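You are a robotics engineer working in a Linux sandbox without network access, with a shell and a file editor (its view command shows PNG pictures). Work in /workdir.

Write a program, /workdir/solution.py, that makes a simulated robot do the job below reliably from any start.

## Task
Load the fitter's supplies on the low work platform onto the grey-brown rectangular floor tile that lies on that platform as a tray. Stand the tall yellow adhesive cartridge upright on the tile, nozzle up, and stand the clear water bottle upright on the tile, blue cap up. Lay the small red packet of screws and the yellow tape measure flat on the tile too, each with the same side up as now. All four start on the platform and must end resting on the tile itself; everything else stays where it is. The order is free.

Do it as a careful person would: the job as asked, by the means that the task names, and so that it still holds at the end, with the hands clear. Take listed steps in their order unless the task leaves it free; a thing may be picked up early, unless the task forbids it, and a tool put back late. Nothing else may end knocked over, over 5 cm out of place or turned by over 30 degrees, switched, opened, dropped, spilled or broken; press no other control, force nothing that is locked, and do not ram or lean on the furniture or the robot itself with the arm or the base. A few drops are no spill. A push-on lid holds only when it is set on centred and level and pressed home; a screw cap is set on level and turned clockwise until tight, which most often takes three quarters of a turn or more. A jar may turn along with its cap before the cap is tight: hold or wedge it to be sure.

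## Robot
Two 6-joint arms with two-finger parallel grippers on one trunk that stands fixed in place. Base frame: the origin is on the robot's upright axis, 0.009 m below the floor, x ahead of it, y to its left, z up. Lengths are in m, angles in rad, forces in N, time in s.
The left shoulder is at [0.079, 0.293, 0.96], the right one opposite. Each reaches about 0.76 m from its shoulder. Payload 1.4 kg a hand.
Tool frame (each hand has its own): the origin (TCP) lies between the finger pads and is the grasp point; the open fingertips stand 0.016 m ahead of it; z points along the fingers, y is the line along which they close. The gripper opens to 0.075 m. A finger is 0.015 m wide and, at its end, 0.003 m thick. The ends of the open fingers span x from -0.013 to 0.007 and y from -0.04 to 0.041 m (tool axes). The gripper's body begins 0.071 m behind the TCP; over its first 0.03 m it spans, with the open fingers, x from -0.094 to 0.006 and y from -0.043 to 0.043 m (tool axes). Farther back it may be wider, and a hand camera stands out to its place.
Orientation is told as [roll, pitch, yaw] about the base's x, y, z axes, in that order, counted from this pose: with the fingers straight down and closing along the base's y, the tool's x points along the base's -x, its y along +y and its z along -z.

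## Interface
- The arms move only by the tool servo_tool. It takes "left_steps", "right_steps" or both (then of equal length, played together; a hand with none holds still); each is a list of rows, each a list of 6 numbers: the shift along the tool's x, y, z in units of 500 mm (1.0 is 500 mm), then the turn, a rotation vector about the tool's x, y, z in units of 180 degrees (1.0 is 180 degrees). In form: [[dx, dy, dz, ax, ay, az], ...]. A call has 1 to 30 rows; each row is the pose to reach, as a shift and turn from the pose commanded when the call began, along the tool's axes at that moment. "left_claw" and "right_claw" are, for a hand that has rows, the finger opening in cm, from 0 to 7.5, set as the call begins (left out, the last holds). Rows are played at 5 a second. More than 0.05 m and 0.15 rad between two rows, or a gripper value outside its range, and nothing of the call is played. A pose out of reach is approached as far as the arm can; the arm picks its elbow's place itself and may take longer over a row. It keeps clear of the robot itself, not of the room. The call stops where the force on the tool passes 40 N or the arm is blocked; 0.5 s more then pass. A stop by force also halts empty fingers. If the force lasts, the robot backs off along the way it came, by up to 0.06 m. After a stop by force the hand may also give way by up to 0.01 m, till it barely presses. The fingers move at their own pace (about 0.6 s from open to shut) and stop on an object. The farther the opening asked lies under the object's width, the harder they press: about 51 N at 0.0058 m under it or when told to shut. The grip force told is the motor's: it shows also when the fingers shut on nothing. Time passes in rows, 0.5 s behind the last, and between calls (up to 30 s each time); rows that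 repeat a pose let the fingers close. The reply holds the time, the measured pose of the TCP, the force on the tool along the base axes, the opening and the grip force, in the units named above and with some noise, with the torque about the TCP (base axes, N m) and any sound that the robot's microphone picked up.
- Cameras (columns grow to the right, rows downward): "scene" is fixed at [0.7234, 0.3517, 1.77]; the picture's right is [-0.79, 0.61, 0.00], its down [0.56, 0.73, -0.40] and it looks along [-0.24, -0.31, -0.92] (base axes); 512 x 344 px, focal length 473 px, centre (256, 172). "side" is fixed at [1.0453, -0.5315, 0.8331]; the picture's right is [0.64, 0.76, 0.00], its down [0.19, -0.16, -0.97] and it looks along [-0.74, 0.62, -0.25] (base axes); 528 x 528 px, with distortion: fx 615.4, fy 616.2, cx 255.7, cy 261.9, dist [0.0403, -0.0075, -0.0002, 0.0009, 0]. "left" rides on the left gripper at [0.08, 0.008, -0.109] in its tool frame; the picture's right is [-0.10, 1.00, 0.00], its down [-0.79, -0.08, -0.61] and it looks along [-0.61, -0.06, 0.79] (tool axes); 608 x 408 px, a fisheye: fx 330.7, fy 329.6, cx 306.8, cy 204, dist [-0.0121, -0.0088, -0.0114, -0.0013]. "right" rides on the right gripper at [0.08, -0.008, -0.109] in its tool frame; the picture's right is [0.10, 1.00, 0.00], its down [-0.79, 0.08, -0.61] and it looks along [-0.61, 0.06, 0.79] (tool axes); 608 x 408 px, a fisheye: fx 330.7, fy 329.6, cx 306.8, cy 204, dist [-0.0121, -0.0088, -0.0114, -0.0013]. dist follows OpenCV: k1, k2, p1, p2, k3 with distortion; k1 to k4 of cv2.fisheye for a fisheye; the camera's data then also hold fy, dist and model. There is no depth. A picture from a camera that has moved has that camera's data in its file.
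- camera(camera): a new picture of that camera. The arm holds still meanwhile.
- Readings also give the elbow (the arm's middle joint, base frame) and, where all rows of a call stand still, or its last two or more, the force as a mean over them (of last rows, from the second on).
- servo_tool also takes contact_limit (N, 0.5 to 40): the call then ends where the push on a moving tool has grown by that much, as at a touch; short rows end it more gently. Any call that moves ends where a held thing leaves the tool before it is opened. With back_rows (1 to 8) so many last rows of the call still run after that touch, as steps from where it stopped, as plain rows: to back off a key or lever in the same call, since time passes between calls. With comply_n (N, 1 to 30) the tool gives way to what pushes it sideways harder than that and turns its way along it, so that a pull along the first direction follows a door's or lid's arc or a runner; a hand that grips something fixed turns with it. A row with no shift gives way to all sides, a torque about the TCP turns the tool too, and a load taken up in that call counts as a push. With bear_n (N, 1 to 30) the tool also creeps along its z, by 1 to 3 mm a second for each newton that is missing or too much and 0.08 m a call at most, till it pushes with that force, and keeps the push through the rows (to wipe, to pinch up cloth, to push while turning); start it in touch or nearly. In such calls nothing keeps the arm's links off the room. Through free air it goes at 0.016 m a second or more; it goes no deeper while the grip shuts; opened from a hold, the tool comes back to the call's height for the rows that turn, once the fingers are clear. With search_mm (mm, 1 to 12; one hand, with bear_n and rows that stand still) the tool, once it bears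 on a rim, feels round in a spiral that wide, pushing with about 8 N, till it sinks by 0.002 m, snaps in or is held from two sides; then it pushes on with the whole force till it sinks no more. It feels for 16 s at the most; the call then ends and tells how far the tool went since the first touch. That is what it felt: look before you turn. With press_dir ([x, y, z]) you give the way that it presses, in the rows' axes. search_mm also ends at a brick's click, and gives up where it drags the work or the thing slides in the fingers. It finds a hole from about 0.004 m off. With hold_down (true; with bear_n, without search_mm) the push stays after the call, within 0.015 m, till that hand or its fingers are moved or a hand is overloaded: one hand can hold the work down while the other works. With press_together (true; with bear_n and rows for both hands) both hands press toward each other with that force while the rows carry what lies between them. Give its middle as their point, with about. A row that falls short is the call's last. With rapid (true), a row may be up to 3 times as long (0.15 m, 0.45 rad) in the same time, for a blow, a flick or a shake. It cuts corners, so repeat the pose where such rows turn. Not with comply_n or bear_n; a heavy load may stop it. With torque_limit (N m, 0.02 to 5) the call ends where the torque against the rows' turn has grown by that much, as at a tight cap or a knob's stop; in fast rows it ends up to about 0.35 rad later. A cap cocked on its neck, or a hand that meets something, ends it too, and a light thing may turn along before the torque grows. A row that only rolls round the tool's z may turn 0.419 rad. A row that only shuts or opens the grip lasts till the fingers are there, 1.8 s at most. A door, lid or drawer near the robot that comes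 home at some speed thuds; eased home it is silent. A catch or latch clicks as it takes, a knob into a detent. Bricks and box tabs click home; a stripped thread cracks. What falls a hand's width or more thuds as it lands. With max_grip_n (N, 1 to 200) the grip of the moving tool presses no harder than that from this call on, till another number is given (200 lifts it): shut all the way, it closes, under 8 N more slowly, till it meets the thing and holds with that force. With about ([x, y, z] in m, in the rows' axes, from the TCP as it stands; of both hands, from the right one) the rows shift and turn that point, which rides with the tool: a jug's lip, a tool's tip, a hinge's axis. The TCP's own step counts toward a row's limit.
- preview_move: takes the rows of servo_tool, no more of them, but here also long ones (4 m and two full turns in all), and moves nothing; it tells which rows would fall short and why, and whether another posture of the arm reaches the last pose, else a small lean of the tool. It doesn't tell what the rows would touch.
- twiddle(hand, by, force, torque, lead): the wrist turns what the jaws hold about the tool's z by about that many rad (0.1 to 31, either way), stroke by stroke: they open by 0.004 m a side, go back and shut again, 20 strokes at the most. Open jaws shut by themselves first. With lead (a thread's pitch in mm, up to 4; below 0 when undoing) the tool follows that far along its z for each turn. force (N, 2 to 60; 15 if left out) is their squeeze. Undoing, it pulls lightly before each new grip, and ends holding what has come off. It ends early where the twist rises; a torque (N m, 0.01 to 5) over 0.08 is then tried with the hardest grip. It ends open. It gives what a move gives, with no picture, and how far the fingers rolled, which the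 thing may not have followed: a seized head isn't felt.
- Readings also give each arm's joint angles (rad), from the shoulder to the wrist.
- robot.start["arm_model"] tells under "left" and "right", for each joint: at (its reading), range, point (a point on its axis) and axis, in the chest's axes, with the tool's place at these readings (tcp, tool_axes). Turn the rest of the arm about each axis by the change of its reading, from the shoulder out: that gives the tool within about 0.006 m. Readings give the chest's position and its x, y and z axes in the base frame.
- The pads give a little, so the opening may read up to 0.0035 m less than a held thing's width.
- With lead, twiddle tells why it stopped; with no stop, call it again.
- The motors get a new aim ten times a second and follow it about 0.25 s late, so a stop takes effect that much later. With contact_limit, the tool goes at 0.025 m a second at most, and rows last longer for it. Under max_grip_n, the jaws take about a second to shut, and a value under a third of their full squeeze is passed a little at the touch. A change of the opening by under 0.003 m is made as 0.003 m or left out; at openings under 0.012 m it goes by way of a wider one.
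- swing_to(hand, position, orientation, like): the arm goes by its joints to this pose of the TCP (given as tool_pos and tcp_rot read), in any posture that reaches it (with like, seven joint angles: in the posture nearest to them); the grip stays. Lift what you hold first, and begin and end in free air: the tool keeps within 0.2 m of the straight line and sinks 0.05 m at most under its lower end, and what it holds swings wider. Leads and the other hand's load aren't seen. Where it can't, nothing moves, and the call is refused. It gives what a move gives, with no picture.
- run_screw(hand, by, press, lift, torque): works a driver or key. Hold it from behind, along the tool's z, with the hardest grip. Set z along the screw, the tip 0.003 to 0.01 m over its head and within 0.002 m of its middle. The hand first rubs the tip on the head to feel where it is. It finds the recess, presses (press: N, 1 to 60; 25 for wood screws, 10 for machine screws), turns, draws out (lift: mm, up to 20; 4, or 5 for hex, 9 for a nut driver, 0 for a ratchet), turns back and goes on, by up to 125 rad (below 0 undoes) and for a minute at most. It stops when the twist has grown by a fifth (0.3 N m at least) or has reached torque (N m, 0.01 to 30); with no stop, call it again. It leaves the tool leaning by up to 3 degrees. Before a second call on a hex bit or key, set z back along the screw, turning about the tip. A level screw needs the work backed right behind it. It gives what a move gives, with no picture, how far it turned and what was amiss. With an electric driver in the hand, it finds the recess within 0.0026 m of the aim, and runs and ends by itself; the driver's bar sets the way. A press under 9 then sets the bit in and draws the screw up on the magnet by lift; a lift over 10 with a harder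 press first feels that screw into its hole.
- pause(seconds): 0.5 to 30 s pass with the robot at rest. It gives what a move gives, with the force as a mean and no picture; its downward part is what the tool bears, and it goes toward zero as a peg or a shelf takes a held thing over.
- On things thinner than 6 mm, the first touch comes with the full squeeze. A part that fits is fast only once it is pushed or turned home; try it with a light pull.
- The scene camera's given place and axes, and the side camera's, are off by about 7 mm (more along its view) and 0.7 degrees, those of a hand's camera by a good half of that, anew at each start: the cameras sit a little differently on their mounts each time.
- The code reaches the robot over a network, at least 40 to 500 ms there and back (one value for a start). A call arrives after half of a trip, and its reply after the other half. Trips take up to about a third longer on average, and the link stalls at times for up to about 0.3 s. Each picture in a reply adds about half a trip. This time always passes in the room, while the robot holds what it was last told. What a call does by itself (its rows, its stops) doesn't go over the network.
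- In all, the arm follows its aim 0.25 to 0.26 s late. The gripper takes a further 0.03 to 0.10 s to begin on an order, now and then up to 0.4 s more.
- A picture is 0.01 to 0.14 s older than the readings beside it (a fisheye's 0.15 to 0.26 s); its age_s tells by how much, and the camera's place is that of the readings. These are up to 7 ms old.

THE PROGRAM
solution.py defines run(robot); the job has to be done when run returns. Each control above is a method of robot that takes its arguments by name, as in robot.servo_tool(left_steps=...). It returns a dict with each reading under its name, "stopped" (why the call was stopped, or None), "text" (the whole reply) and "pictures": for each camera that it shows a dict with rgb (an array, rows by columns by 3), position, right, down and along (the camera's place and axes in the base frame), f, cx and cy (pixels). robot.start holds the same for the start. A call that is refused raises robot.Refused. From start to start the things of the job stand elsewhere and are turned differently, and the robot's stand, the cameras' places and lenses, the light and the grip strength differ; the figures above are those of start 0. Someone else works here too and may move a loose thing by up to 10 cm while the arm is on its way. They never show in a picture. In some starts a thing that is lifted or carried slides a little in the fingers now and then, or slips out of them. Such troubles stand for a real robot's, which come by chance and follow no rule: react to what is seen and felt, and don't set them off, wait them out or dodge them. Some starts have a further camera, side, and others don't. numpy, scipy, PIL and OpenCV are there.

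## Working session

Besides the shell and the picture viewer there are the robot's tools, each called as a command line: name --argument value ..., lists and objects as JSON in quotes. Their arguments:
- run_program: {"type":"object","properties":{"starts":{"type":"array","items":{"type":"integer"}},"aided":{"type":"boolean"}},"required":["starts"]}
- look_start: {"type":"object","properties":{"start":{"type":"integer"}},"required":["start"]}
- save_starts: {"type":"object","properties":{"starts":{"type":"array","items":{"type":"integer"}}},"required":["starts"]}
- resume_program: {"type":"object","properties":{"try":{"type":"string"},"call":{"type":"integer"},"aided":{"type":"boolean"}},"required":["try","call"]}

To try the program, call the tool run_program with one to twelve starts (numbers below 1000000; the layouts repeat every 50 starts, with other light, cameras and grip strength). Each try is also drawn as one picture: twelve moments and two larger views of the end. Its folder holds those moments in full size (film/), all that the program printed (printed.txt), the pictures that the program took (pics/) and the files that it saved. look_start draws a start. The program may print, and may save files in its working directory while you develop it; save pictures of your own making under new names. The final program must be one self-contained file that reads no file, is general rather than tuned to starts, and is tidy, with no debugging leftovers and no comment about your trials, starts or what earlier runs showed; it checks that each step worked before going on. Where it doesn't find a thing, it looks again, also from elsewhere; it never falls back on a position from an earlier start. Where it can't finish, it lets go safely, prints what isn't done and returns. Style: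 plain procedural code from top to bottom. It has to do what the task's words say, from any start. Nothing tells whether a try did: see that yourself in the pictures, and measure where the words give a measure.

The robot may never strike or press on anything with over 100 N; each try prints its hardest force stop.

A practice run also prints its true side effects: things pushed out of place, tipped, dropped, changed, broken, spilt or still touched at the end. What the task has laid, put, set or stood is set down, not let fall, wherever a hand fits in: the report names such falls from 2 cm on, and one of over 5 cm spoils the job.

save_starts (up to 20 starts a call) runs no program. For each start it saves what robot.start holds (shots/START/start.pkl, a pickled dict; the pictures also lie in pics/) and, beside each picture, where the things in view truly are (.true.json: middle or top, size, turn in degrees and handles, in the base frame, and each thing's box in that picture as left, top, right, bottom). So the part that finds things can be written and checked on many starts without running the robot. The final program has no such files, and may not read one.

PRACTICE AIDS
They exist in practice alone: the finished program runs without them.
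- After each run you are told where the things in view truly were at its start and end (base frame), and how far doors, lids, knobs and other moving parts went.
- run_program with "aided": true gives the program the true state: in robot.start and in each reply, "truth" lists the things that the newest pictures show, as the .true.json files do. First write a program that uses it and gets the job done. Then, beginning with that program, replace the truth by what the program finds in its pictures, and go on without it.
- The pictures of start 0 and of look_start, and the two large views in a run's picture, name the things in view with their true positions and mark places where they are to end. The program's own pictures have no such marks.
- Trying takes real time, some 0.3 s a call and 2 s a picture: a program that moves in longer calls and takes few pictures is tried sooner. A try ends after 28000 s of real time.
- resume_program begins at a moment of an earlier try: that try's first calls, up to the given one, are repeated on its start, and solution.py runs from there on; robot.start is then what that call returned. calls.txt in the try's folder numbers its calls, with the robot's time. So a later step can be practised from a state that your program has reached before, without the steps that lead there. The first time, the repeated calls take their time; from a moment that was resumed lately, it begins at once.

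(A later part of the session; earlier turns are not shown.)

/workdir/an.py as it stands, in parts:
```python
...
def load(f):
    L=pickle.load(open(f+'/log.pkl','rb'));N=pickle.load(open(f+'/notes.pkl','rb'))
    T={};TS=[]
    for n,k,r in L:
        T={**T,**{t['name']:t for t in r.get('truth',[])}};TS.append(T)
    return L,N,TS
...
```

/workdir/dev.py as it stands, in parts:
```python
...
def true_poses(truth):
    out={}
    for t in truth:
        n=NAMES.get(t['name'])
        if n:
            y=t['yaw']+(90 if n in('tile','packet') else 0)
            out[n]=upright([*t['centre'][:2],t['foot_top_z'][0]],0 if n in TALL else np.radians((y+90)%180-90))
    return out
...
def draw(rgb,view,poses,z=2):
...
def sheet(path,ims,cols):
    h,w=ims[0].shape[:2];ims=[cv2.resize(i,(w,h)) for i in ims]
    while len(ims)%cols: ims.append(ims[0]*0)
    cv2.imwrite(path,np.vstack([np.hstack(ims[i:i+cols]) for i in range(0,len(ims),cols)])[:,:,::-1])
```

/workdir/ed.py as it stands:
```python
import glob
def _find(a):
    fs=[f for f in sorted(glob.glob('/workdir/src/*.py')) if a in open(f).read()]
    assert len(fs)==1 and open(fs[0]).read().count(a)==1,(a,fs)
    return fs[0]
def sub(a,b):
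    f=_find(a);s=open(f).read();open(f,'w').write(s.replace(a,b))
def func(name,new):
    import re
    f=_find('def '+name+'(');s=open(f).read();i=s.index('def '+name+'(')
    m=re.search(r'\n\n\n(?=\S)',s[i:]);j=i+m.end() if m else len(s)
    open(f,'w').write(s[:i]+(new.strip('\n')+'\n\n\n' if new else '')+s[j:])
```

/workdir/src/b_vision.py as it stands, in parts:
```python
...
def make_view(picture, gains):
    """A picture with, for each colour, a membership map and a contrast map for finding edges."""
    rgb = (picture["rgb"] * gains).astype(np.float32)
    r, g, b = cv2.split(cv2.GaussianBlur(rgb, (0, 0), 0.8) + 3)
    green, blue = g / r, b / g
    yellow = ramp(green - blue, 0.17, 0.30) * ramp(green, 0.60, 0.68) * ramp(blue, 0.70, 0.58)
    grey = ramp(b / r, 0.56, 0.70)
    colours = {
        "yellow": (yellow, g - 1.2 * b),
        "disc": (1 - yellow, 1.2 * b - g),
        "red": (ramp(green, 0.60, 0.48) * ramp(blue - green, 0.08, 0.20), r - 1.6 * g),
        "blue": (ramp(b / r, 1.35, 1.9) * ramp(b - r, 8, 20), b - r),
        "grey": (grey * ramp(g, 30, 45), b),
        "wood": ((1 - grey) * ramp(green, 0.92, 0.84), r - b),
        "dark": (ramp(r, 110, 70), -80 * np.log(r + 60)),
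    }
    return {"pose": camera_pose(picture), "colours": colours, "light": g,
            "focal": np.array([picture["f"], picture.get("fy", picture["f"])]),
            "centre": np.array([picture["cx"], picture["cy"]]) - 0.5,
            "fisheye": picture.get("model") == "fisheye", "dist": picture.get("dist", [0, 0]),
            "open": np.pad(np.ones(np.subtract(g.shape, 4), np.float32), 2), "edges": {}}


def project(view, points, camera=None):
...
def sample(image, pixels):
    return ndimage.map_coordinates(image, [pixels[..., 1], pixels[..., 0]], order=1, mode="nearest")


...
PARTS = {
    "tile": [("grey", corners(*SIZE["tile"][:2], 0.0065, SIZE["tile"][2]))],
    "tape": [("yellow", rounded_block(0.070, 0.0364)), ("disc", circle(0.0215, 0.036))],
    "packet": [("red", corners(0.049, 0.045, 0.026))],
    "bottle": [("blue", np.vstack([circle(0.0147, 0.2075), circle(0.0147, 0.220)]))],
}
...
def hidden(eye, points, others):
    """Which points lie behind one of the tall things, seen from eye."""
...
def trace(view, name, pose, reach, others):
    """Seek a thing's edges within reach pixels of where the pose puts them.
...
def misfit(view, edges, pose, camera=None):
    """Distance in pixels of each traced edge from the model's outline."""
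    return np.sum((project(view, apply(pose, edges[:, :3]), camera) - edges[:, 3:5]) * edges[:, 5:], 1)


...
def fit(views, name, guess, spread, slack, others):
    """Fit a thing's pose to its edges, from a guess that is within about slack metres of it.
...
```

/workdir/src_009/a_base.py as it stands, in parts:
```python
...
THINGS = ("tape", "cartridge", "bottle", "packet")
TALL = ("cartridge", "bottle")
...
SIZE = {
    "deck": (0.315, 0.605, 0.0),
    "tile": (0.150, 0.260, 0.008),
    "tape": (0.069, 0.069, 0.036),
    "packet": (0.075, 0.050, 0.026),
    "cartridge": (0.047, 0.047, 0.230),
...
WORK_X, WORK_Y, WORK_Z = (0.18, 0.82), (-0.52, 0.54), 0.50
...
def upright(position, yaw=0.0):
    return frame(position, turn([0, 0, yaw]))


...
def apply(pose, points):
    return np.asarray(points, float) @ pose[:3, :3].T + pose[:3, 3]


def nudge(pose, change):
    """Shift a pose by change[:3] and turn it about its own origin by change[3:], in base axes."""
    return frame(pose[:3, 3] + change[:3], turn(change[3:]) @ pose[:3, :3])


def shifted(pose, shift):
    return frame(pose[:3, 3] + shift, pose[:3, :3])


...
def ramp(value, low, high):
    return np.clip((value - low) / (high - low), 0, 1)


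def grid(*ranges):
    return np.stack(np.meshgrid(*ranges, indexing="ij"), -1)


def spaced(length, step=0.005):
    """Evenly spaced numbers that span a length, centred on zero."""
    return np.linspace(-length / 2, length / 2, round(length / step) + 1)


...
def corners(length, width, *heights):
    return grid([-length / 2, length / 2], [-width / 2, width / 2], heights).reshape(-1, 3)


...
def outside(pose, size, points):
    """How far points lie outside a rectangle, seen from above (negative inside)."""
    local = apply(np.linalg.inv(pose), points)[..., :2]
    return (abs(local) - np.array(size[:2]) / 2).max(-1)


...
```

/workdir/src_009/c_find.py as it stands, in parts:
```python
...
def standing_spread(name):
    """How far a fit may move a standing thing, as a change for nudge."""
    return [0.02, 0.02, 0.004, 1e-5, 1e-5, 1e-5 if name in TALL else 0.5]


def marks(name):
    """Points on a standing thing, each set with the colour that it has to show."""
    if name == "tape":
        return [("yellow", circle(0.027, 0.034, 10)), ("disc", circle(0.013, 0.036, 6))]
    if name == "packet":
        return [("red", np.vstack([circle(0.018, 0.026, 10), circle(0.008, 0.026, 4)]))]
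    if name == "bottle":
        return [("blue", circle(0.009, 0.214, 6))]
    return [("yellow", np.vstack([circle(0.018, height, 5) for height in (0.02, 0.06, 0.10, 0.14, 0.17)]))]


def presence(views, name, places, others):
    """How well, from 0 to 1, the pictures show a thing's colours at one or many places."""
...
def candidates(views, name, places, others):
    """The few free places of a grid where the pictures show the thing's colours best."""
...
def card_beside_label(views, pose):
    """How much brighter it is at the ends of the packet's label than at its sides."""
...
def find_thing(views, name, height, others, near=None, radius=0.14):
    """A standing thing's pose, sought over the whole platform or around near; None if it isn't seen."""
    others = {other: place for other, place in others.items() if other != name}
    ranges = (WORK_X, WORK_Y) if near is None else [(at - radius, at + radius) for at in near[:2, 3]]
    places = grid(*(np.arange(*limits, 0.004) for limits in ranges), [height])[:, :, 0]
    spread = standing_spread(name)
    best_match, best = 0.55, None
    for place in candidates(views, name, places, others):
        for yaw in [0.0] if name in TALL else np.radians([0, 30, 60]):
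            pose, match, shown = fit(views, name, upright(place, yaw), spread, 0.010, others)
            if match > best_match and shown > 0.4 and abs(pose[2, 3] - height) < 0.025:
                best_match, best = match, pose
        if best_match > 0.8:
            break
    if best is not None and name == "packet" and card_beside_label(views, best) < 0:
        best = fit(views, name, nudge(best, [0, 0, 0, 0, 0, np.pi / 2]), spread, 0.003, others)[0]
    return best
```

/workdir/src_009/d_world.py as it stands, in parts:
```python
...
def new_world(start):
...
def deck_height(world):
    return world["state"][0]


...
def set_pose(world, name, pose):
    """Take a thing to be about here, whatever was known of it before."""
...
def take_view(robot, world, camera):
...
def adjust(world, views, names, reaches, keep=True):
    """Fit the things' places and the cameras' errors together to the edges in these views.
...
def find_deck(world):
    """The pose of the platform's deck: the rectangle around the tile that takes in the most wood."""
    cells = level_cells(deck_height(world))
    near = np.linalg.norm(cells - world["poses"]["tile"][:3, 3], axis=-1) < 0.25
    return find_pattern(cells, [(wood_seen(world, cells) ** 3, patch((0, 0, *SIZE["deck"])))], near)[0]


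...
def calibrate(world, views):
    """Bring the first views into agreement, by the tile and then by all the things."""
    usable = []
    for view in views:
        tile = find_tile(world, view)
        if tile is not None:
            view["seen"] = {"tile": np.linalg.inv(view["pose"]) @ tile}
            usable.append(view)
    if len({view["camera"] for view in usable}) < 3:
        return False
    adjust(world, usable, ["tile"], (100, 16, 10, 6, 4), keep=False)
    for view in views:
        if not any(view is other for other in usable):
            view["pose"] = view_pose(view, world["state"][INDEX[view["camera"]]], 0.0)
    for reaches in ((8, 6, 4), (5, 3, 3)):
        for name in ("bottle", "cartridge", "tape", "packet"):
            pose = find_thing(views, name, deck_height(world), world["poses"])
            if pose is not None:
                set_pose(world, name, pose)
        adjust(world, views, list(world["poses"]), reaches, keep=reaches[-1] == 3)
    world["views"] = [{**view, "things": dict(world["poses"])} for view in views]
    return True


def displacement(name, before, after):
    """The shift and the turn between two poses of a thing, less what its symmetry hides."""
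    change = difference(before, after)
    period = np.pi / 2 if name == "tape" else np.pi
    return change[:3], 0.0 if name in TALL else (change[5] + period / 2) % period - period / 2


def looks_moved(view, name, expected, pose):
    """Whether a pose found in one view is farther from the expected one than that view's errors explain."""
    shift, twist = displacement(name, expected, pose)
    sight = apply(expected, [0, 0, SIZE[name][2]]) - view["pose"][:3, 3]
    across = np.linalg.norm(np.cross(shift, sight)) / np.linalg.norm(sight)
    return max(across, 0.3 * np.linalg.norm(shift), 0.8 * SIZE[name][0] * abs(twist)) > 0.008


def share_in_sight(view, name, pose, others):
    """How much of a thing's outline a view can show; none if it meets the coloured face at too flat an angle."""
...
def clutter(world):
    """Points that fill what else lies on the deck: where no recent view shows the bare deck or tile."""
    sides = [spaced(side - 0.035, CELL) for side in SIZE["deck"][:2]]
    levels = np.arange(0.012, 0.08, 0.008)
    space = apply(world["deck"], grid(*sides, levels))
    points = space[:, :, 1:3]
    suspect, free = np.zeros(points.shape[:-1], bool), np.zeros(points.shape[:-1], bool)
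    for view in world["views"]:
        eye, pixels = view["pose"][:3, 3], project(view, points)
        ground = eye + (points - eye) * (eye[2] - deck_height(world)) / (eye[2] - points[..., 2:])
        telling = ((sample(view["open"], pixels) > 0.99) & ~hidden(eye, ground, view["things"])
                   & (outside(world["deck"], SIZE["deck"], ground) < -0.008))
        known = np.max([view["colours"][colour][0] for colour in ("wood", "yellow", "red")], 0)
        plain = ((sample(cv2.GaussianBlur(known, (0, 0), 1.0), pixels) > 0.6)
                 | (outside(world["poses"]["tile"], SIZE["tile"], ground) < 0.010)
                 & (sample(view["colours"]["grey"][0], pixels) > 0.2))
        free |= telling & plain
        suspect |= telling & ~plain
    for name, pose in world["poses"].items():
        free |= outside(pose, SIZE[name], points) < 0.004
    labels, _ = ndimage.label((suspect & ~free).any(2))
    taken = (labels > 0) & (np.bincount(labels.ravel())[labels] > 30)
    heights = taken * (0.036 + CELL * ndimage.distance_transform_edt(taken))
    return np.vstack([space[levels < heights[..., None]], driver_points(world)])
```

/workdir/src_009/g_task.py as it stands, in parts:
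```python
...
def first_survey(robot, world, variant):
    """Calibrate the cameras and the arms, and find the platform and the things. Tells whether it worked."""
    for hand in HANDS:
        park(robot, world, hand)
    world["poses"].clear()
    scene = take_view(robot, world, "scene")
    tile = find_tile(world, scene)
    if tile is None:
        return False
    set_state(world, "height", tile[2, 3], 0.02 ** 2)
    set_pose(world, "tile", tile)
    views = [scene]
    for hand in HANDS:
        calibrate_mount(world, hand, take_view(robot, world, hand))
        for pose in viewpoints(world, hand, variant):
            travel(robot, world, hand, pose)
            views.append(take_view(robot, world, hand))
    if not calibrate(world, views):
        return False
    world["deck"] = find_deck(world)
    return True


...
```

View /workdir/v/p.png

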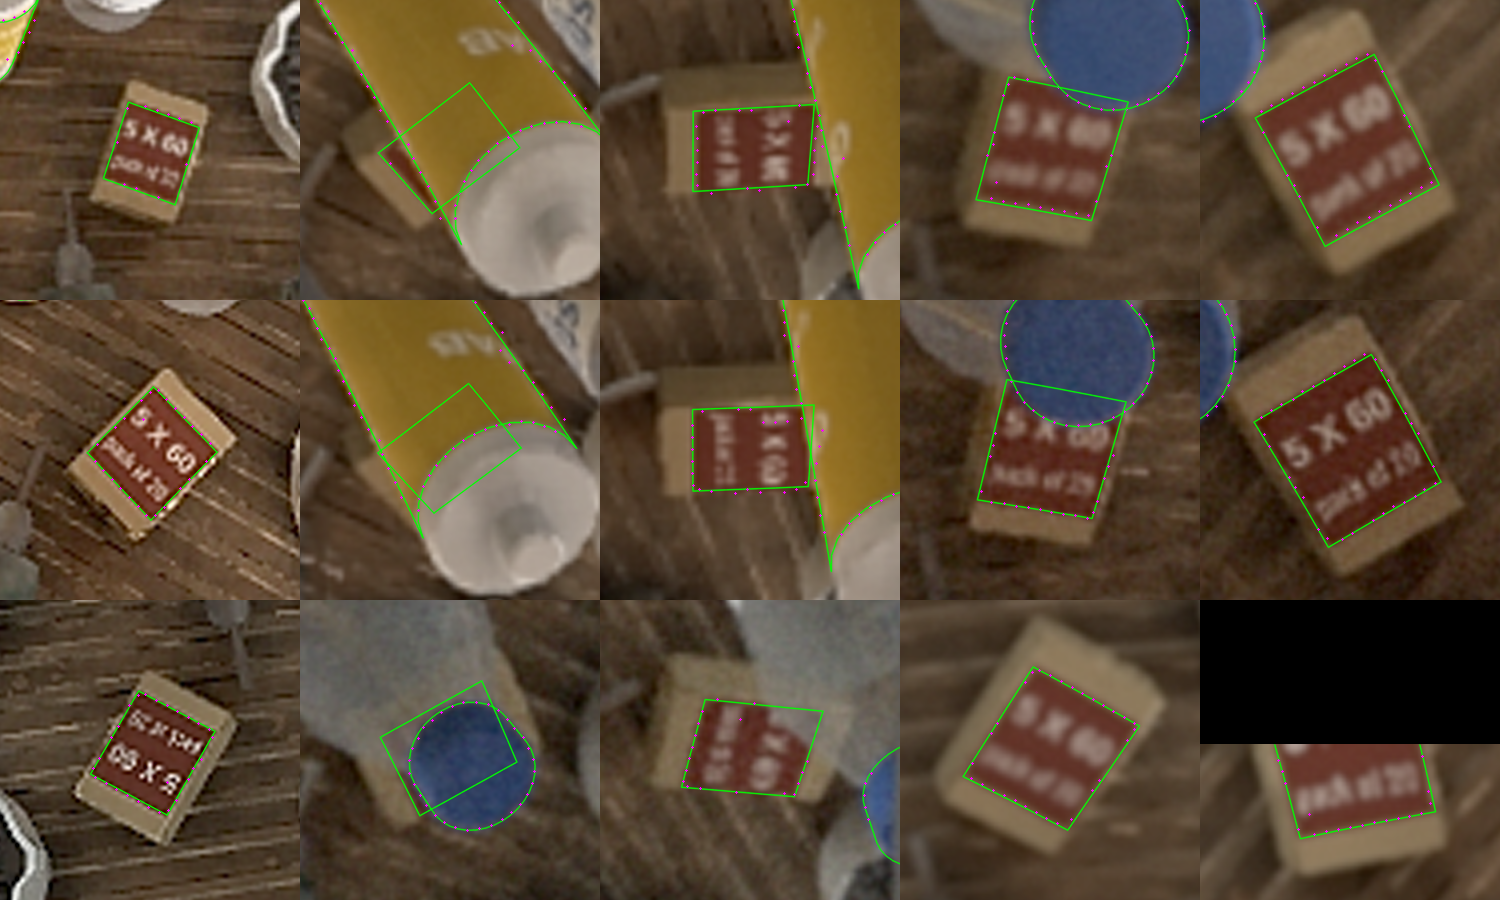

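```bash
cd /workdir && cat > t_fd.py <<'E'
from an import *
from collections import Counter
C=Counter();rng=np.random.default_rng(1);t0=time.time()
for f in sorted(glob.glob('runs/00[89]*'))[int(sys.argv[1])::2]:
    if f.endswith('56'): continue
    L,N,TS=load(f);SN=pickle.load(open(f+'/snaps.pkl','rb'));g=new_world(L[0][2])['gains']
    for i,n,text,poses,state in [n for n in N if n[1]=='look'][:14]:
        w=SN[i];w['gains']=g;w['reading']=[x for x in L[:i] if x[0]!='camera'][-1][2];cam=L[i][1]['camera']
        class R:
            def camera(s,camera): return L[i][2]
        v=take_view(R(),w,cam);TP=true_poses(TS[i].values())
        for name in sys.argv[2:]:
            if name not in poses or name not in TP: continue
            T=shifted(TP[name],[0,0,-.0015]);near=shifted(T,np.r_[rng.uniform(-.05,.05,2),0])
            sh=share_in_sight(v,name,T,poses)
            if sh<0.6: continue
            p=find_thing([v],name,deck_height(w)+.003,poses,near=near)
            k='none' if p is None else 'wrong' if looks_moved(v,name,T,p) else 'ok'
            C[name,cam=='scene',k]+=1
            if k!='ok': print(f[5:],i,cam,name,k,'%.2f'%sh,'' if p is None else ((displacement(name,T,p)[0]*1000).round(),round(np.degrees(displacement(name,T,p)[1]))),'%.2f'%fit([v],name,T,standing_spread(name),.005,poses)[1],flush=True)
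print(sorted(C.items()),time.time()-t0)
E
export OMP_NUM_THREADS=1; (python t_fd.py 0 packet tape > /tmp/a0 & python t_fd.py 1 packet tape > /tmp/a1; wait); cat /tmp/a0 /tmp/a1 | cut -c1-330
```

```text
008_start11 32 left tape none 1.00  0.52
008_start15 80 right packet wrong 0.65 (array([ -5., -14.,   2.]), 2) 0.83
009_start15 26 right packet none 1.00  0.44
009_start15 28 right packet none 0.97  0.19
009_start60 62 right packet none 0.67  0.48
009_start63 121 scene packet none 1.00  0.73
009_start63 164 left packet none 1.00  0.75
[(('packet', False, 'none'), 4), (('packet', False, 'ok'), 22), (('packet', False, 'wrong'), 1), (('packet', True, 'none'), 1), (('packet', True, 'ok'), 38), (('tape', False, 'none'), 1), (('tape', False, 'ok'), 43), (('tape', True, 'ok'), 36)] 9.555720329284668
008_start14 24 scene packet none 1.00  0.48
008_start14 67 scene packet none 1.00  0.52
008_start14 70 scene packet none 1.00  0.52
008_start14 117 scene packet none 1.00  0.52
008_start14 120 scene packet none 1.00  0.48
008_start16 121 scene packet none 1.00  0.65
008_start19 33 right packet none 0.71  0.36
008_start19 68 right packet none 0.71  0.45
008_start19 71 scene packet none 1.00  0.54
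009_start54 28 right packet wrong 0.76 (array([-16.,  -4.,   2.]), -86) 0.69
009_start54 100 right packet wrong 0.82 (array([-16.,  -3.,   3.]), 4) 0.75
009_start54 109 right packet wrong 0.86 (array([-18.,  -4.,   3.]), -86) 0.59
009_start54 147 right packet wrong 0.82 (array([-18.,   0.,   3.]), 4) 0.70
009_start62 24 scene packet wrong 0.77 (array([-2., -3.,  5.]), 83) 0.74
009_start67 87 scene packet none 1.00  0.58
[(('packet', False, 'none'), 2), (('packet', False, 'ok'), 13), (('packet', False, 'wrong'), 4), (('packet', True, 'none'), 8), (('packet', True, 'ok'), 29), (('packet', True, 'wrong'), 1), (('tape', False, 'ok'), 43), (('tape', True, 'ok'), 33)] 8.70182991027832
```

```bash
cd /workdir && cat > t_fd2.py <<'E'
from an import *
ims=[[],[],[]]
for a in sys.argv[1:]:
    r,i=a.split(':');i=int(i);f='runs/'+r
    L,N,TS=load(f);SN=pickle.load(open(f+'/snaps.pkl','rb'));g=new_world(L[0][2])['gains']
    w=SN[i];w['gains']=g;w['reading']=[x for x in L[:i] if x[0]!='camera'][-1][2];cam=L[i][1]['camera']
    class R:
        def camera(s,camera): return L[i][2]
    v=take_view(R(),w,cam);T=shifted(true_poses(TS[i].values())['packet'],[0,0,-.0015])
    P=fit([v],'packet',T,standing_spread('packet'),.005,w['poses'])[0]
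    rgb=np.clip(L[i][2]['pictures'][cam]['rgb']*g[cam],0,255);u=(project(v,apply(T,[0,0,.026]))*4).astype(int)
    for k,im in enumerate([rgb,np.dstack([v['colours']['red'][0]*255]*3),np.dstack([np.clip(v['colours']['red'][1]*2+128,0,255)]*3)]):
        im=draw(im,v,{'packet':P} if k==0 else {},4);im=np.pad(im,((100,100),(100,100),(0,0)));u=np.clip(u,0,[im.shape[1]-200,im.shape[0]-200]);ims[k].append(im[u[1]:u[1]+200,u[0]:u[0]+200])
sheet('v/p.png',sum(ims,[]),len(ims[0]))
E
python t_fd2.py 008_start14:24 008_start19:71 009_start63:121 009_start15:26 009_start15:28 009_start54:100 009_start63:164 008_start19:33
```

```text
(no output)
```

View /workdir/v/p.png

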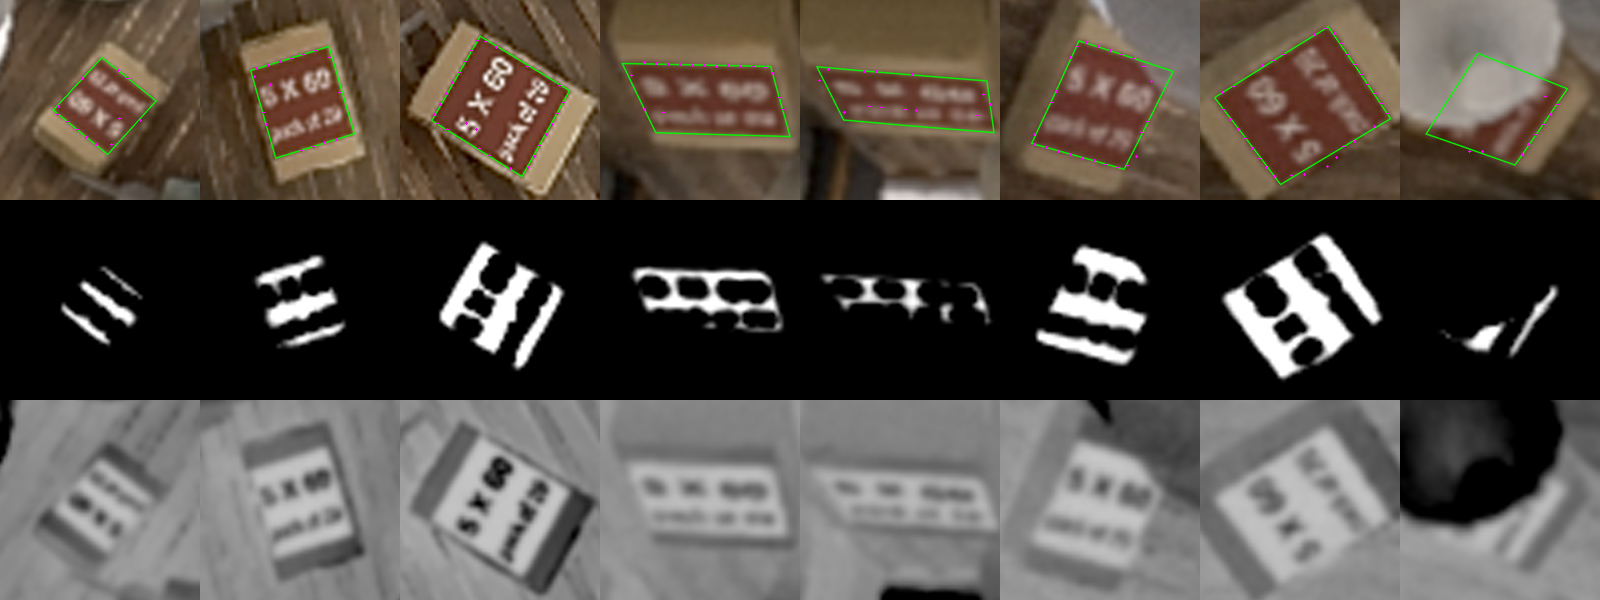

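```bash
cd /workdir && cp -r src src_009b && python - <<'E'
from ed import *
sub('''        "red": (ramp(green, 0.60, 0.48) * ramp(blue - green, 0.08, 0.20), r - 1.6 * g),
''','''        "red": (ramp(green, 0.60, 0.48) * ramp(blue - green, 0.08, 0.20), r - 1.6 * g),
        "label": (ramp(green, 0.82, 0.72) * ramp(blue - green, 0.06, 0.14), r - 2 * g + b),  # red with white print
''')
sub('"packet": [("red", corners','"packet": [("label", corners')
sub('return [("red", np.vstack','return [("label", np.vstack')
sub('("wood", "yellow", "red")','("wood", "yellow", "label")')
E
sed -i "s/\['red'\]/['label']/g" t_fd2.py
python t_fd2.py 008_start14:24 008_start19:71 009_start63:121 009_start15:26 009_start15:28 009_start54:100 009_start63:164 008_start19:33
export OMP_NUM_THREADS=1; (python t_fd.py 0 packet > /tmp/a0 & python t_fd.py 1 packet > /tmp/a1; wait); cat /tmp/a0 /tmp/a1 | cut -c1-330
```

```text
008_start11 52 scene packet wrong 1.00 (array([-1.,  1.,  3.]), 10) 1.00
[(('packet', False, 'ok'), 27), (('packet', True, 'ok'), 38), (('packet', True, 'wrong'), 1)] 4.835759162902832
009_start62 24 scene packet wrong 0.77 (array([-1., -3.,  5.]), 85) 0.88
[(('packet', False, 'ok'), 19), (('packet', True, 'ok'), 37), (('packet', True, 'wrong'), 1)] 4.152635097503662
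```

View /workdir/v/p.png

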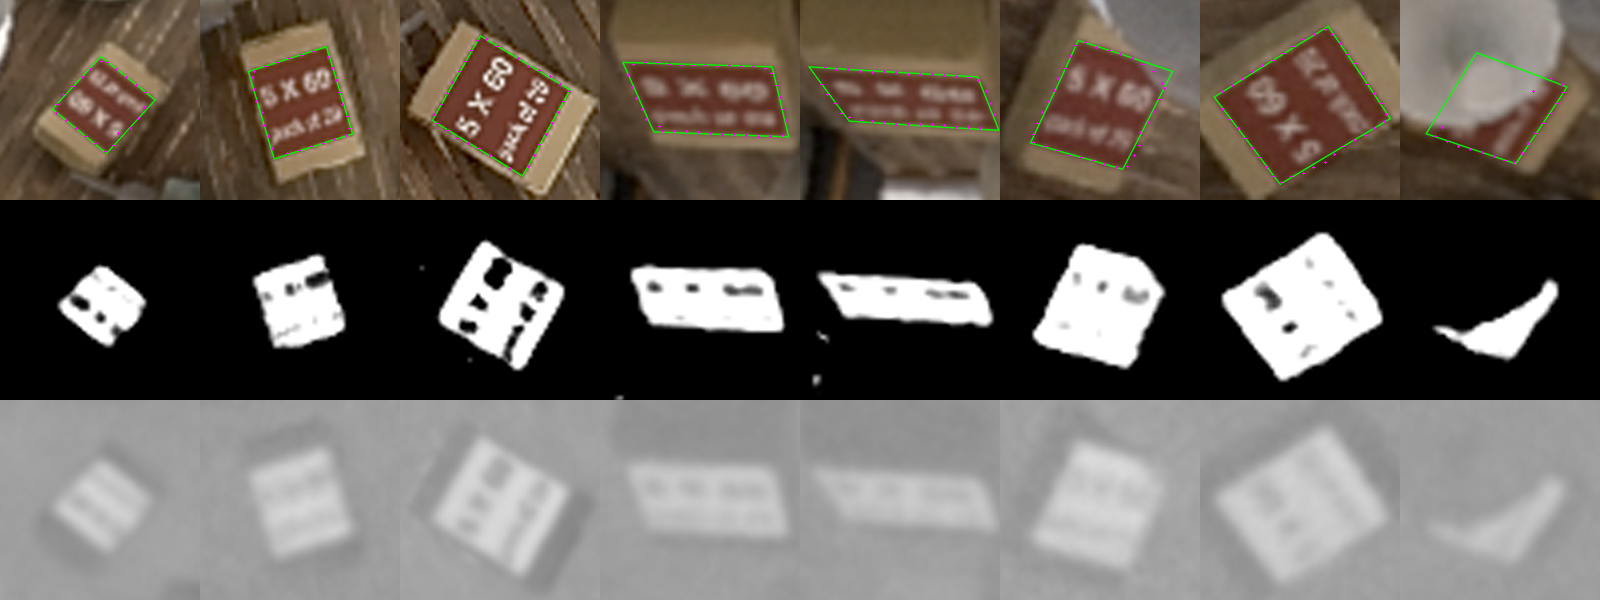

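```bash
cd /workdir && python - <<'E'
from ed import *
sub('''    if best is not None and name == "packet" and card_beside_label(views, best) < 0:
        best = fit(views, name, nudge(best, [0, 0, 0, 0, 0, np.pi / 2]), spread, 0.003, others)[0]
    return best
''','''    if best is None:
        return None
    if name == "packet" and card_beside_label(views, best) < 0:
        best = nudge(best, [0, 0, 0, 0, 0, np.pi / 2])
    return fit(views, name, best, spread, 0.003, others)[0]
''')
E
cat > t_fd3.py <<'E'
from an import *
from collections import Counter
C=Counter();rng=np.random.default_rng(1);t0=time.time();name='packet';E=[];FP=[];M=[]
for f in sorted(glob.glob('runs/00[89]*'))[int(sys.argv[1])::2]:
    if f.endswith('56'): continue
    L,N,TS=load(f);SN=pickle.load(open(f+'/snaps.pkl','rb'));g=new_world(L[0][2])['gains']
    for i,n,text,poses,state in [n for n in N if n[1]=='look']:
        w=SN[i];w['gains']=g;w['reading']=[x for x in L[:i] if x[0]!='camera'][-1][2];cam=L[i][1]['camera']
        class R:
            def camera(s,camera): return L[i][2]
        v=take_view(R(),w,cam);TP=true_poses(TS[i].values());T=shifted(TP[name],[0,0,-.0015]);others={k:p for k,p in poses.items() if k!=name}
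        if share_in_sight(v,name,T,poses)>.6:
            P,m,_=fit([v],name,T,standing_spread(name),.009,poses);e=trace(v,name,P,3,poses)[0];r=misfit(v,e,P);M.append(m)
            ex=abs(e[:,0])/PARTS[name][0][1][:,0].max()>.999
            if ex.sum()>8 and (~ex).sum()>8:
                grow=np.where(ex[:,None],[1,0,0],[0,1,0])*np.sign(e[:,:3])*.001;e2=e.copy();e2[:,:3]+=grow;d=-r/(misfit(v,e2,P)-r)
                E.append((cam=='scene',np.median(d[ex]),np.median(d[~ex]),*(displacement(name,T,P)[0]*1000),np.degrees(displacement(name,T,P)[1])))
        cov=np.zeros(v['open'].shape,np.uint8);cv2.fillConvexPoly(cov,cv2.convexHull(project(v,apply(T,corners(.08,.07,0.0,.028))).astype(np.int32)),1);v['open']=v['open']*(1-cov)
        h=deck_height(w)+.003;places = grid(*(np.arange(*limits, 0.004) for limits in (WORK_X,WORK_Y)), [h])[:, :, 0];b=(0,0,0)
        for place in candidates([v],name,places,others):
            for yaw in np.radians([0,30,60]):
                pose,match,shown=fit([v],name,upright(place,yaw),standing_spread(name),.01,others)
                if shown>.4: b=max(b,(round(float(match),2),round(float(shown),2),round(float(outside(w['deck'],SIZE['deck'],pose[:3,3])),3)))
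        FP.append(b[0])
        if b[0]>.5: print(f[5:],i,cam,b)
E=np.array(E)
for k in (0,1): print(k,E[E[:,0]==k,1:].mean(0),E[E[:,0]==k,1:].std(0))
print('false',len(FP),np.percentile(FP,[50,90,99]),'true',len(M),np.percentile(M,[0,2,10,50]))
E
export OMP_NUM_THREADS=1; (python t_fd3.py 0 > /tmp/a0 & python t_fd3.py 1 > /tmp/a1; wait); (tail -n 25 /tmp/a0; tail -n 25 /tmp/a1) | cut -c1-330; wc -l /tmp/a0 /tmp/a1
```

```text
009_start53 25 scene (0.57, 1.0, 0.031)
009_start53 79 right (0.55, 0.52, 0.086)
009_start53 155 scene (0.54, 1.0, 0.085)
009_start53 214 scene (0.54, 1.0, 0.022)
009_start53 225 scene (0.57, 1.0, 0.021)
009_start53 283 scene (0.54, 1.0, 0.018)
009_start55 34 right (0.67, 1.0, 0.237)
009_start55 83 right (0.67, 1.0, 0.237)
009_start55 134 right (0.67, 1.0, 0.235)
009_start55 145 right (0.55, 0.48, 0.198)
009_start55 183 right (0.67, 1.0, 0.233)
009_start60 62 right (0.56, 1.0, 0.223)
009_start60 68 scene (0.64, 0.44, 0.072)
009_start60 113 right (0.61, 1.0, 0.219)
009_start60 125 right (0.53, 0.5, 0.056)
009_start60 169 scene (0.57, 0.44, 0.071)
009_start63 31 right (0.81, 1.0, 0.068)
009_start63 69 right (0.61, 1.0, 0.222)
009_start63 79 right (0.57, 0.5, 0.019)
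009_start63 115 right (0.72, 1.0, 0.225)
009_start63 167 scene (0.52, 1.0, 0.079)
009_start63 268 right (0.67, 1.0, 0.225)
0 [-0.0846  0.1916  0.1583  0.9661  0.9159 -0.0296] [0.1829 0.2149 1.5591 1.4949 1.2833 0.4716]
1 [ 0.2464  0.1968  0.1424  0.5924  0.1977 -0.0342] [0.2172 0.3336 0.9145 1.058  0.2046 0.5673]
false 270 [0.39   0.641  0.9224] true 195 [0.72   0.9046 0.928  0.98  ]
009_start54 100 right (0.62, 0.68, 0.09)
009_start54 103 scene (0.59, 1.0, 0.092)
009_start54 106 scene (0.54, 0.86, 0.049)
009_start54 147 right (0.53, 1.0, 0.101)
009_start54 150 scene (0.58, 0.86, 0.048)
009_start54 153 scene (0.56, 0.93, 0.096)
009_start54 202 scene (0.63, 1.0, 0.093)
009_start54 205 scene (0.52, 1.0, 0.094)
009_start54 258 scene (0.56, 0.89, 0.037)
009_start62 88 scene (0.53, 0.68, 0.029)
009_start62 148 scene (0.52, 1.0, 0.045)
009_start62 201 scene (0.55, 1.0, 0.051)
009_start67 25 right (0.53, 1.0, 0.242)
009_start67 40 scene (0.62, 0.45, 0.098)
009_start67 84 right (0.65, 1.0, 0.214)
009_start67 94 right (0.56, 0.47, 0.239)
009_start67 132 right (0.56, 1.0, 0.208)
009_start67 142 right (0.64, 0.41, 0.132)
009_start67 178 right (0.61, 1.0, 0.205)
009_start67 181 scene (0.83, 0.41, 0.106)
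009_start67 286 right (0.67, 1.0, 0.213)
009_start67 289 scene (0.58, 0.41, 0.103)
0 [-0.0896  0.2619  0.8222 -0.1632  1.0237 -0.0721] [0.1698 0.2781 1.2826 1.6687 1.1779 0.7258]
1 [-0.1472 -0.3405  0.7469 -0.9229 -0.1637 -0.1417] [0.1787 0.3247 0.6672 0.8356 0.1435 0.6889]
false 218 [0.385 0.62  0.82 ] true 152 [0.619  0.7731 0.8846 0.9583]
  69 /tmp/a0
  62 /tmp/a1
 131 total
```

```bash
cd /workdir && cat /tmp/a0 /tmp/a1 | grep -E ", (-0\.[0-9]+|0\.00[0-9]*|0\.01[0-5]?)\)$"; grep -n "find_thing" src/*.py
```

```text
008_start11 27 right (0.56, 1.0, 0.014)
008_start15 375 scene (0.64, 0.42, 0.013)
008_start16 175 left (0.53, 0.41, 0.01)
src/c_find.py:82:def find_thing(views, name, height, others, near=None, radius=0.14):
src/d_world.py:266:            pose = find_thing(views, name, deck_height(world), world["poses"])
src/d_world.py:311:        pose = find_thing([view], name, deck_height(world) + 0.003, poses, near=expected)
src/g_task.py:57:            pose = find_thing(views, name, deck_height(world) + 0.004, world["poses"])
```

```bash
cd /workdir && python - <<'E'
from ed import *
func('candidates','''
def candidates(views, name, places, deck, others):
    """The few free places of a grid, over the deck, where the pictures show the thing's colours best."""
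    score = ndimage.gaussian_filter(presence(views, name, places, others), 0.7)
    peaks = (score == ndimage.maximum_filter(score, 9)) & (score > 0.2) & (outside(deck, SIZE["deck"], places) < 0)
    for other in set(others) & set(THINGS):
        peaks &= np.linalg.norm(places - others[other][:3, 3], axis=-1) > 0.4 * (SIZE[name][1] + SIZE[other][1])
    return places[peaks][np.argsort(-score[peaks])[:3]]
''')
func('find_thing','''
def find_thing(views, name, deck, others, near=None):
    """A standing thing's pose, sought over the whole deck or around near; None if it isn't seen."""
    others = {other: place for other, place in others.items() if other != name}
    ranges = (WORK_X, WORK_Y) if near is None else [(at - 0.14, at + 0.14) for at in near[:2, 3]]
    height, spread = deck[2, 3] + 0.003, standing_spread(name)
    places = grid(*(np.arange(*limits, 0.004) for limits in ranges), [height])[:, :, 0]
    best_match, best = 0.55, None
    for place in candidates(views, name, places, deck, others):
        for yaw in [0.0] if name in TALL else np.radians([0, 30, 60]):
            pose, match, shown = fit(views, name, upright(place, yaw), spread, 0.010, others)
            on_deck = abs(pose[2, 3] - height) < 0.025 and outside(deck, SIZE["deck"], pose[:3, 3]) < 0
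            if match > best_match and shown > 0.4 and on_deck:
                best_match, best = match, pose
        if best_match > 0.8:
            break
    if best is None:
        return None
    if name == "packet" and card_beside_label(views, best) < 0:
        best = nudge(best, [0, 0, 0, 0, 0, np.pi / 2])
    return fit(views, name, best, spread, 0.003, others)[0]
''')
sub('find_thing([view], name, deck_height(world) + 0.003, poses','find_thing([view], name, world["deck"], poses')
sub('find_thing(views, name, deck_height(world) + 0.004, world["poses"])','find_thing(views, name, world["deck"], world["poses"])')
sub('''    for reaches in ((8, 6, 4), (5, 3, 3)):
        for name in ("bottle", "cartridge", "tape", "packet"):
            pose = find_thing(views, name, deck_height(world), world["poses"])
            if pose is not None:
                set_pose(world, name, pose)
        adjust(world, views, list(world["poses"]), reaches, keep=reaches[-1] == 3)
    world["views"] = [{**view, "things": dict(world["poses"])} for view in views]
    return True
''','''    for reaches in ((8, 6, 4), (5, 3, 3)):
        world["views"] = [{**view, "things": dict(world["poses"])} for view in views]
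        world["deck"] = find_deck(world)
        for name in ("bottle", "cartridge", "tape", "packet"):
            pose = find_thing(views, name, world["deck"], world["poses"])
            if pose is not None:
                set_pose(world, name, pose)
        adjust(world, views, list(world["poses"]), reaches, keep=reaches[-1] == 3)
    world["views"] = [{**view, "things": dict(world["poses"])} for view in views]
    world["deck"] = find_deck(world)
    return True
''')
sub('''    if not calibrate(world, views):
        return False
    world["deck"] = find_deck(world)
    return True
''','''    return calibrate(world, views)
''')
sub('"""Bring the first views into agreement, by the tile and then by all the things."""','"""Bring the first views into agreement, by the tile and then by all the things, and find the deck."""')
E
sed -i "s/find_thing(\[v\],name,deck_height(w)+.003/find_thing([v],name,w['deck']/; s/\[:14\]//" t_fd.py
export OMP_NUM_THREADS=1; (python t_fd.py 0 packet tape bottle cartridge > /tmp/a0 & python t_fd.py 1 packet tape bottle cartridge > /tmp/a1; wait); cat /tmp/a0 /tmp/a1 | wc -l;  cat /tmp/a0 /tmp/a1 | cut -c1-630 | sed 's/array//' | head -120
```

```text
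57
008_start11 32 left tape none 1.00  0.52
008_start15 82 right cartridge none 0.67  0.90
008_start18 77 right cartridge none 0.69  0.87
008_start18 170 scene cartridge wrong 0.79 (([-16.,   4.,  -7.]), 0) 0.77
008_start18 173 scene cartridge wrong 0.79 (([-16.,   4.,  -7.]), 0) 0.76
008_start51 77 right cartridge none 0.67  0.89
009_start15 118 right cartridge none 0.72  0.94
009_start53 214 scene packet wrong 0.81 (([-0.,  1.,  5.]), 89) 0.90
009_start53 228 scene packet wrong 0.81 (([-1.,  2.,  5.]), 90) 0.91
009_start55 137 scene cartridge none 1.00  0.73
009_start55 140 scene cartridge none 1.00  0.77
009_start55 189 scene cartridge none 1.00  0.73
009_start55 244 scene cartridge none 1.00  0.73
009_start55 246 left cartridge none 0.71  0.95
009_start55 299 scene cartridge none 1.00  0.75
009_start63 118 scene cartridge none 1.00  0.76
009_start63 121 scene cartridge none 1.00  0.73
009_start63 167 scene cartridge none 1.00  0.76
009_start63 170 scene cartridge none 1.00  0.76
009_start63 172 left packet none 1.00  1.00
009_start63 218 scene cartridge none 1.00  0.73
009_start63 221 scene cartridge none 1.00  0.76
[(('bottle', False, 'ok'), 82), (('bottle', True, 'ok'), 94), (('cartridge', False, 'none'), 5), (('cartridge', False, 'ok'), 76), (('cartridge', True, 'none'), 11), (('cartridge', True, 'ok'), 79), (('cartridge', True, 'wrong'), 2), (('packet', False, 'none'), 1), (('packet', False, 'ok'), 98), (('packet', True, 'ok'), 89), (('packet', True, 'wrong'), 2), (('tape', False, 'none'), 1), (('tape', False, 'ok'), 60), (('tape', True, 'ok'), 76)] 34.03710889816284
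008_start14 74 right cartridge none 0.70  0.84
008_start16 76 left cartridge none 0.69  0.90
008_start19 83 left cartridge none 0.69  0.79
008_start19 193 scene cartridge none 1.00  0.79
008_start19 196 scene cartridge none 1.00  0.79
008_start19 244 scene cartridge none 1.00  0.71
008_start19 247 scene cartridge none 1.00  0.76
008_start19 285 scene cartridge none 1.00  0.76
008_start19 288 scene cartridge none 1.00  0.74
008_start19 318 scene cartridge none 1.00  0.76
008_start19 374 scene cartridge none 1.00  0.74
008_start59 27 right cartridge wrong 0.74 (([-3., -8.,  7.]), 0) 1.00
008_start59 90 right cartridge none 0.67  0.89
009_start50 89 right cartridge none 0.69  0.87
009_start50 132 scene cartridge none 1.00  0.77
009_start50 135 scene cartridge none 1.00  0.77
009_start50 184 scene cartridge none 1.00  0.72
009_start50 187 scene cartridge none 1.00  0.72
009_start50 234 scene cartridge none 1.00  0.72
009_start54 106 scene cartridge none 0.61  0.47
009_start54 202 scene cartridge wrong 0.78 (([-18.,   7.,  -7.]), 0) 0.74
009_start54 205 scene cartridge wrong 0.78 (([-18.,   7.,  -7.]), 0) 0.74
009_start54 258 scene cartridge wrong 0.76 (([-17.,   6.,  -7.]), 0) 0.71
009_start62 24 scene packet wrong 0.77 (([-1., -3.,  5.]), 86) 0.88
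009_start62 153 right cartridge none 0.69  0.82
009_start62 198 scene cartridge wrong 1.00 (([-12.,  13.,  -5.]), 0) 0.76
009_start62 201 scene cartridge wrong 1.00 (([-12.,  13.,  -5.]), 0) 0.74
009_start62 203 left packet none 1.00  0.99
009_start62 257 scene cartridge wrong 1.00 (([-12.,  12.,  -5.]), 0) 0.76
009_start62 260 scene cartridge wrong 1.00 (([-12.,  12.,  -5.]), 0) 0.76
009_start62 307 scene cartridge wrong 1.00 (([-11.,  14.,  -5.]), 0) 0.76
009_start67 34 left cartridge none 0.93  0.80
009_start67 94 right cartridge none 0.66  0.88
[(('bottle', False, 'ok'), 63), (('bottle', True, 'ok'), 79), (('cartridge', False, 'none'), 8), (('cartridge', False, 'ok'), 54), (('cartridge', False, 'wrong'), 1), (('cartridge', True, 'none'), 14), (('cartridge', True, 'ok'), 34), (('cartridge', True, 'wrong'), 8), (('packet', False, 'none'), 1), (('packet', False, 'ok'), 60), (('packet', True, 'ok'), 74), (('packet', True, 'wrong'), 1), (('tape', False, 'ok'), 63), (('tape', True, 'ok'), 77)] 28.064876794815063
```

```bash
cd /workdir && cat > t_fd4.py <<'E'
from an import *
name='packet';E=[]
def lines(view,pose,others):
    face=apply(pose,grid(spaced(0.038,0.002),spaced(0.038,0.002),[0.026])[:,:,0]);pixels=project(view,face)
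    s=sample(view['open'],pixels)*~hidden(view['pose'][:3,3],face,others);red=sample(view['colours']['red'][0],pixels)
    red=(red-np.average(red,weights=s+1e-9))*s
    return np.var(red.mean(1))-np.var(red.mean(0))
for f in sorted(glob.glob('runs/00[89]*'))[int(sys.argv[1])::2]:
    if f.endswith('56'): continue
    L,N,TS=load(f);SN=pickle.load(open(f+'/snaps.pkl','rb'));g=new_world(L[0][2])['gains']
    for i,n,text,poses,state in [n for n in N if n[1]=='look']:
        w=SN[i];w['gains']=g;w['reading']=[x for x in L[:i] if x[0]!='camera'][-1][2];cam=L[i][1]['camera']
        class R:
            def camera(s,camera): return L[i][2]
        v=take_view(R(),w,cam);TP=true_poses(TS[i].values());T=shifted(TP[name],[0,0,-.0015]);others={k:p for k,p in poses.items() if k!=name}
        sh=share_in_sight(v,name,T,poses)
        if sh>.4:
            P,m,_=fit([v],name,T,standing_spread(name),.009,poses)
            a,b=card_beside_label([v],P),lines(v,P,others);E.append((a,b))
            if a<0.1 or b<0.01: print(f[5:],i,cam,'%.2f %.2f %.3f'%(sh,a,b))
        if (f[-2:],i) in (('63',172),('62',203)):
            places = grid(*(np.arange(*limits, 0.004) for limits in (WORK_X,WORK_Y)), [deck_height(w)+.003])[:, :, 0]
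            for place in candidates([v],name,places,w['deck'],others):
                for yaw in np.radians([0,30,60]):
                    pose,match,shown=fit([v],name,upright(place,yaw),standing_spread(name),.01,others);print('  ',place-T[:3,3],displacement(name,T,pose),match)
            print(T[:3,3],outside(w['deck'],SIZE['deck'],T[:3,3]),{k:p[:3,3] for k,p in others.items()})
print(np.percentile(E,[0,2,10,50],axis=0))
E
export OMP_NUM_THREADS=1; (python t_fd4.py 0 > /tmp/a0 & python t_fd4.py 1 > /tmp/a1; wait); cat /tmp/a0 /tmp/a1 | cut -c1-330 | head -90
```

```text
008_start15 31 right 0.53 0.00 0.004
008_start15 80 right 0.65 0.00 0.131
008_start15 426 right 0.75 0.00 0.122
008_start15 498 left 0.65 0.00 0.101
008_start15 506 right 0.58 0.00 0.071
008_start15 513 left 0.52 0.00 0.045
008_start51 26 right 0.56 0.02 0.083
008_start51 177 left 0.58 0.00 0.093
009_start15 28 right 0.97 0.75 -0.007
009_start53 128 scene 0.41 0.00 0.042
009_start53 130 right 0.45 0.00 0.062
009_start53 132 right 0.41 0.00 0.085
009_start53 214 scene 0.81 0.00 0.138
009_start53 228 scene 0.81 0.00 0.138
009_start55 34 right 0.47 0.77 -0.001
009_start55 83 right 0.44 0.76 -0.001
009_start55 246 left 0.73 0.00 0.128
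009_start60 172 scene 0.70 0.00 0.131
   [0.001  0.002  0.0042] (array([0.0006, 0.0032, 0.0045]), np.float64(1.4630161541160218)) 0.43209876543209874
   [0.001  0.002  0.0042] (array([-0.0015,  0.0032,  0.0036]), np.float64(1.5700843472421306)) 0.49382716049382713
   [0.001  0.002  0.0042] (array([-0.0003,  0.0038,  0.0055]), np.float64(-1.2337081552333085)) 0.2222222222222222
[0.571  0.142  0.5025] -0.15706103628753712 {'tile': array([ 0.6059, -0.0933,  0.5039]), 'tape': array([ 0.5803, -0.1071,  0.5116]), 'cartridge': array([ 0.6488, -0.0474,  0.5121]), 'bottle': array([ 0.5773, -0.0071,  0.5116])}
009_start63 223 right 0.82 0.00 0.116
[[ 0.     -0.007 ]
 [ 0.      0.0406]
 [ 0.4223  0.1012]
 [ 1.0519  0.1363]]
008_start14 26 right 0.46 1.05 0.000
008_start14 64 right 0.53 1.24 -0.013
008_start59 86 scene 0.68 0.00 0.079
008_start59 136 right 0.50 0.00 0.131
009_start50 27 right 0.47 0.00 0.061
009_start50 38 right 0.47 0.00 0.064
009_start50 79 right 0.44 0.49 0.006
009_start54 205 scene 0.48 0.00 0.070
009_start62 24 scene 0.77 0.00 0.125
009_start62 90 right 1.00 1.02 0.002
   [-0.001   0.001   0.0042] (array([-0.0007,  0.0008,  0.0044]), np.float64(1.4374735562707377)) 0.41975308641975306
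   [-0.001   0.001   0.0042] (array([-0.0027,  0.0013,  0.0035]), np.float64(1.5601620496585422)) 0.5
   [-0.001   0.001   0.0042] (array([-0.0013,  0.003 ,  0.0066]), np.float64(-1.4310953335259482)) 0.40963855421686746
[0.533  0.203  0.4985] -0.15549999999999967 {'tile': array([ 0.625 , -0.0468,  0.5002]), 'bottle': array([ 0.6481, -0.0365,  0.5069]), 'tape': array([ 0.596 , -0.1308,  0.5081]), 'cartridge': array([ 0.6618, -0.1336,  0.5076])}
009_start67 142 right 0.44 0.00 0.085
[[ 0.     -0.0127]
 [ 0.      0.0086]
 [ 0.5006  0.0756]
 [ 1.0449  0.1264]]
```

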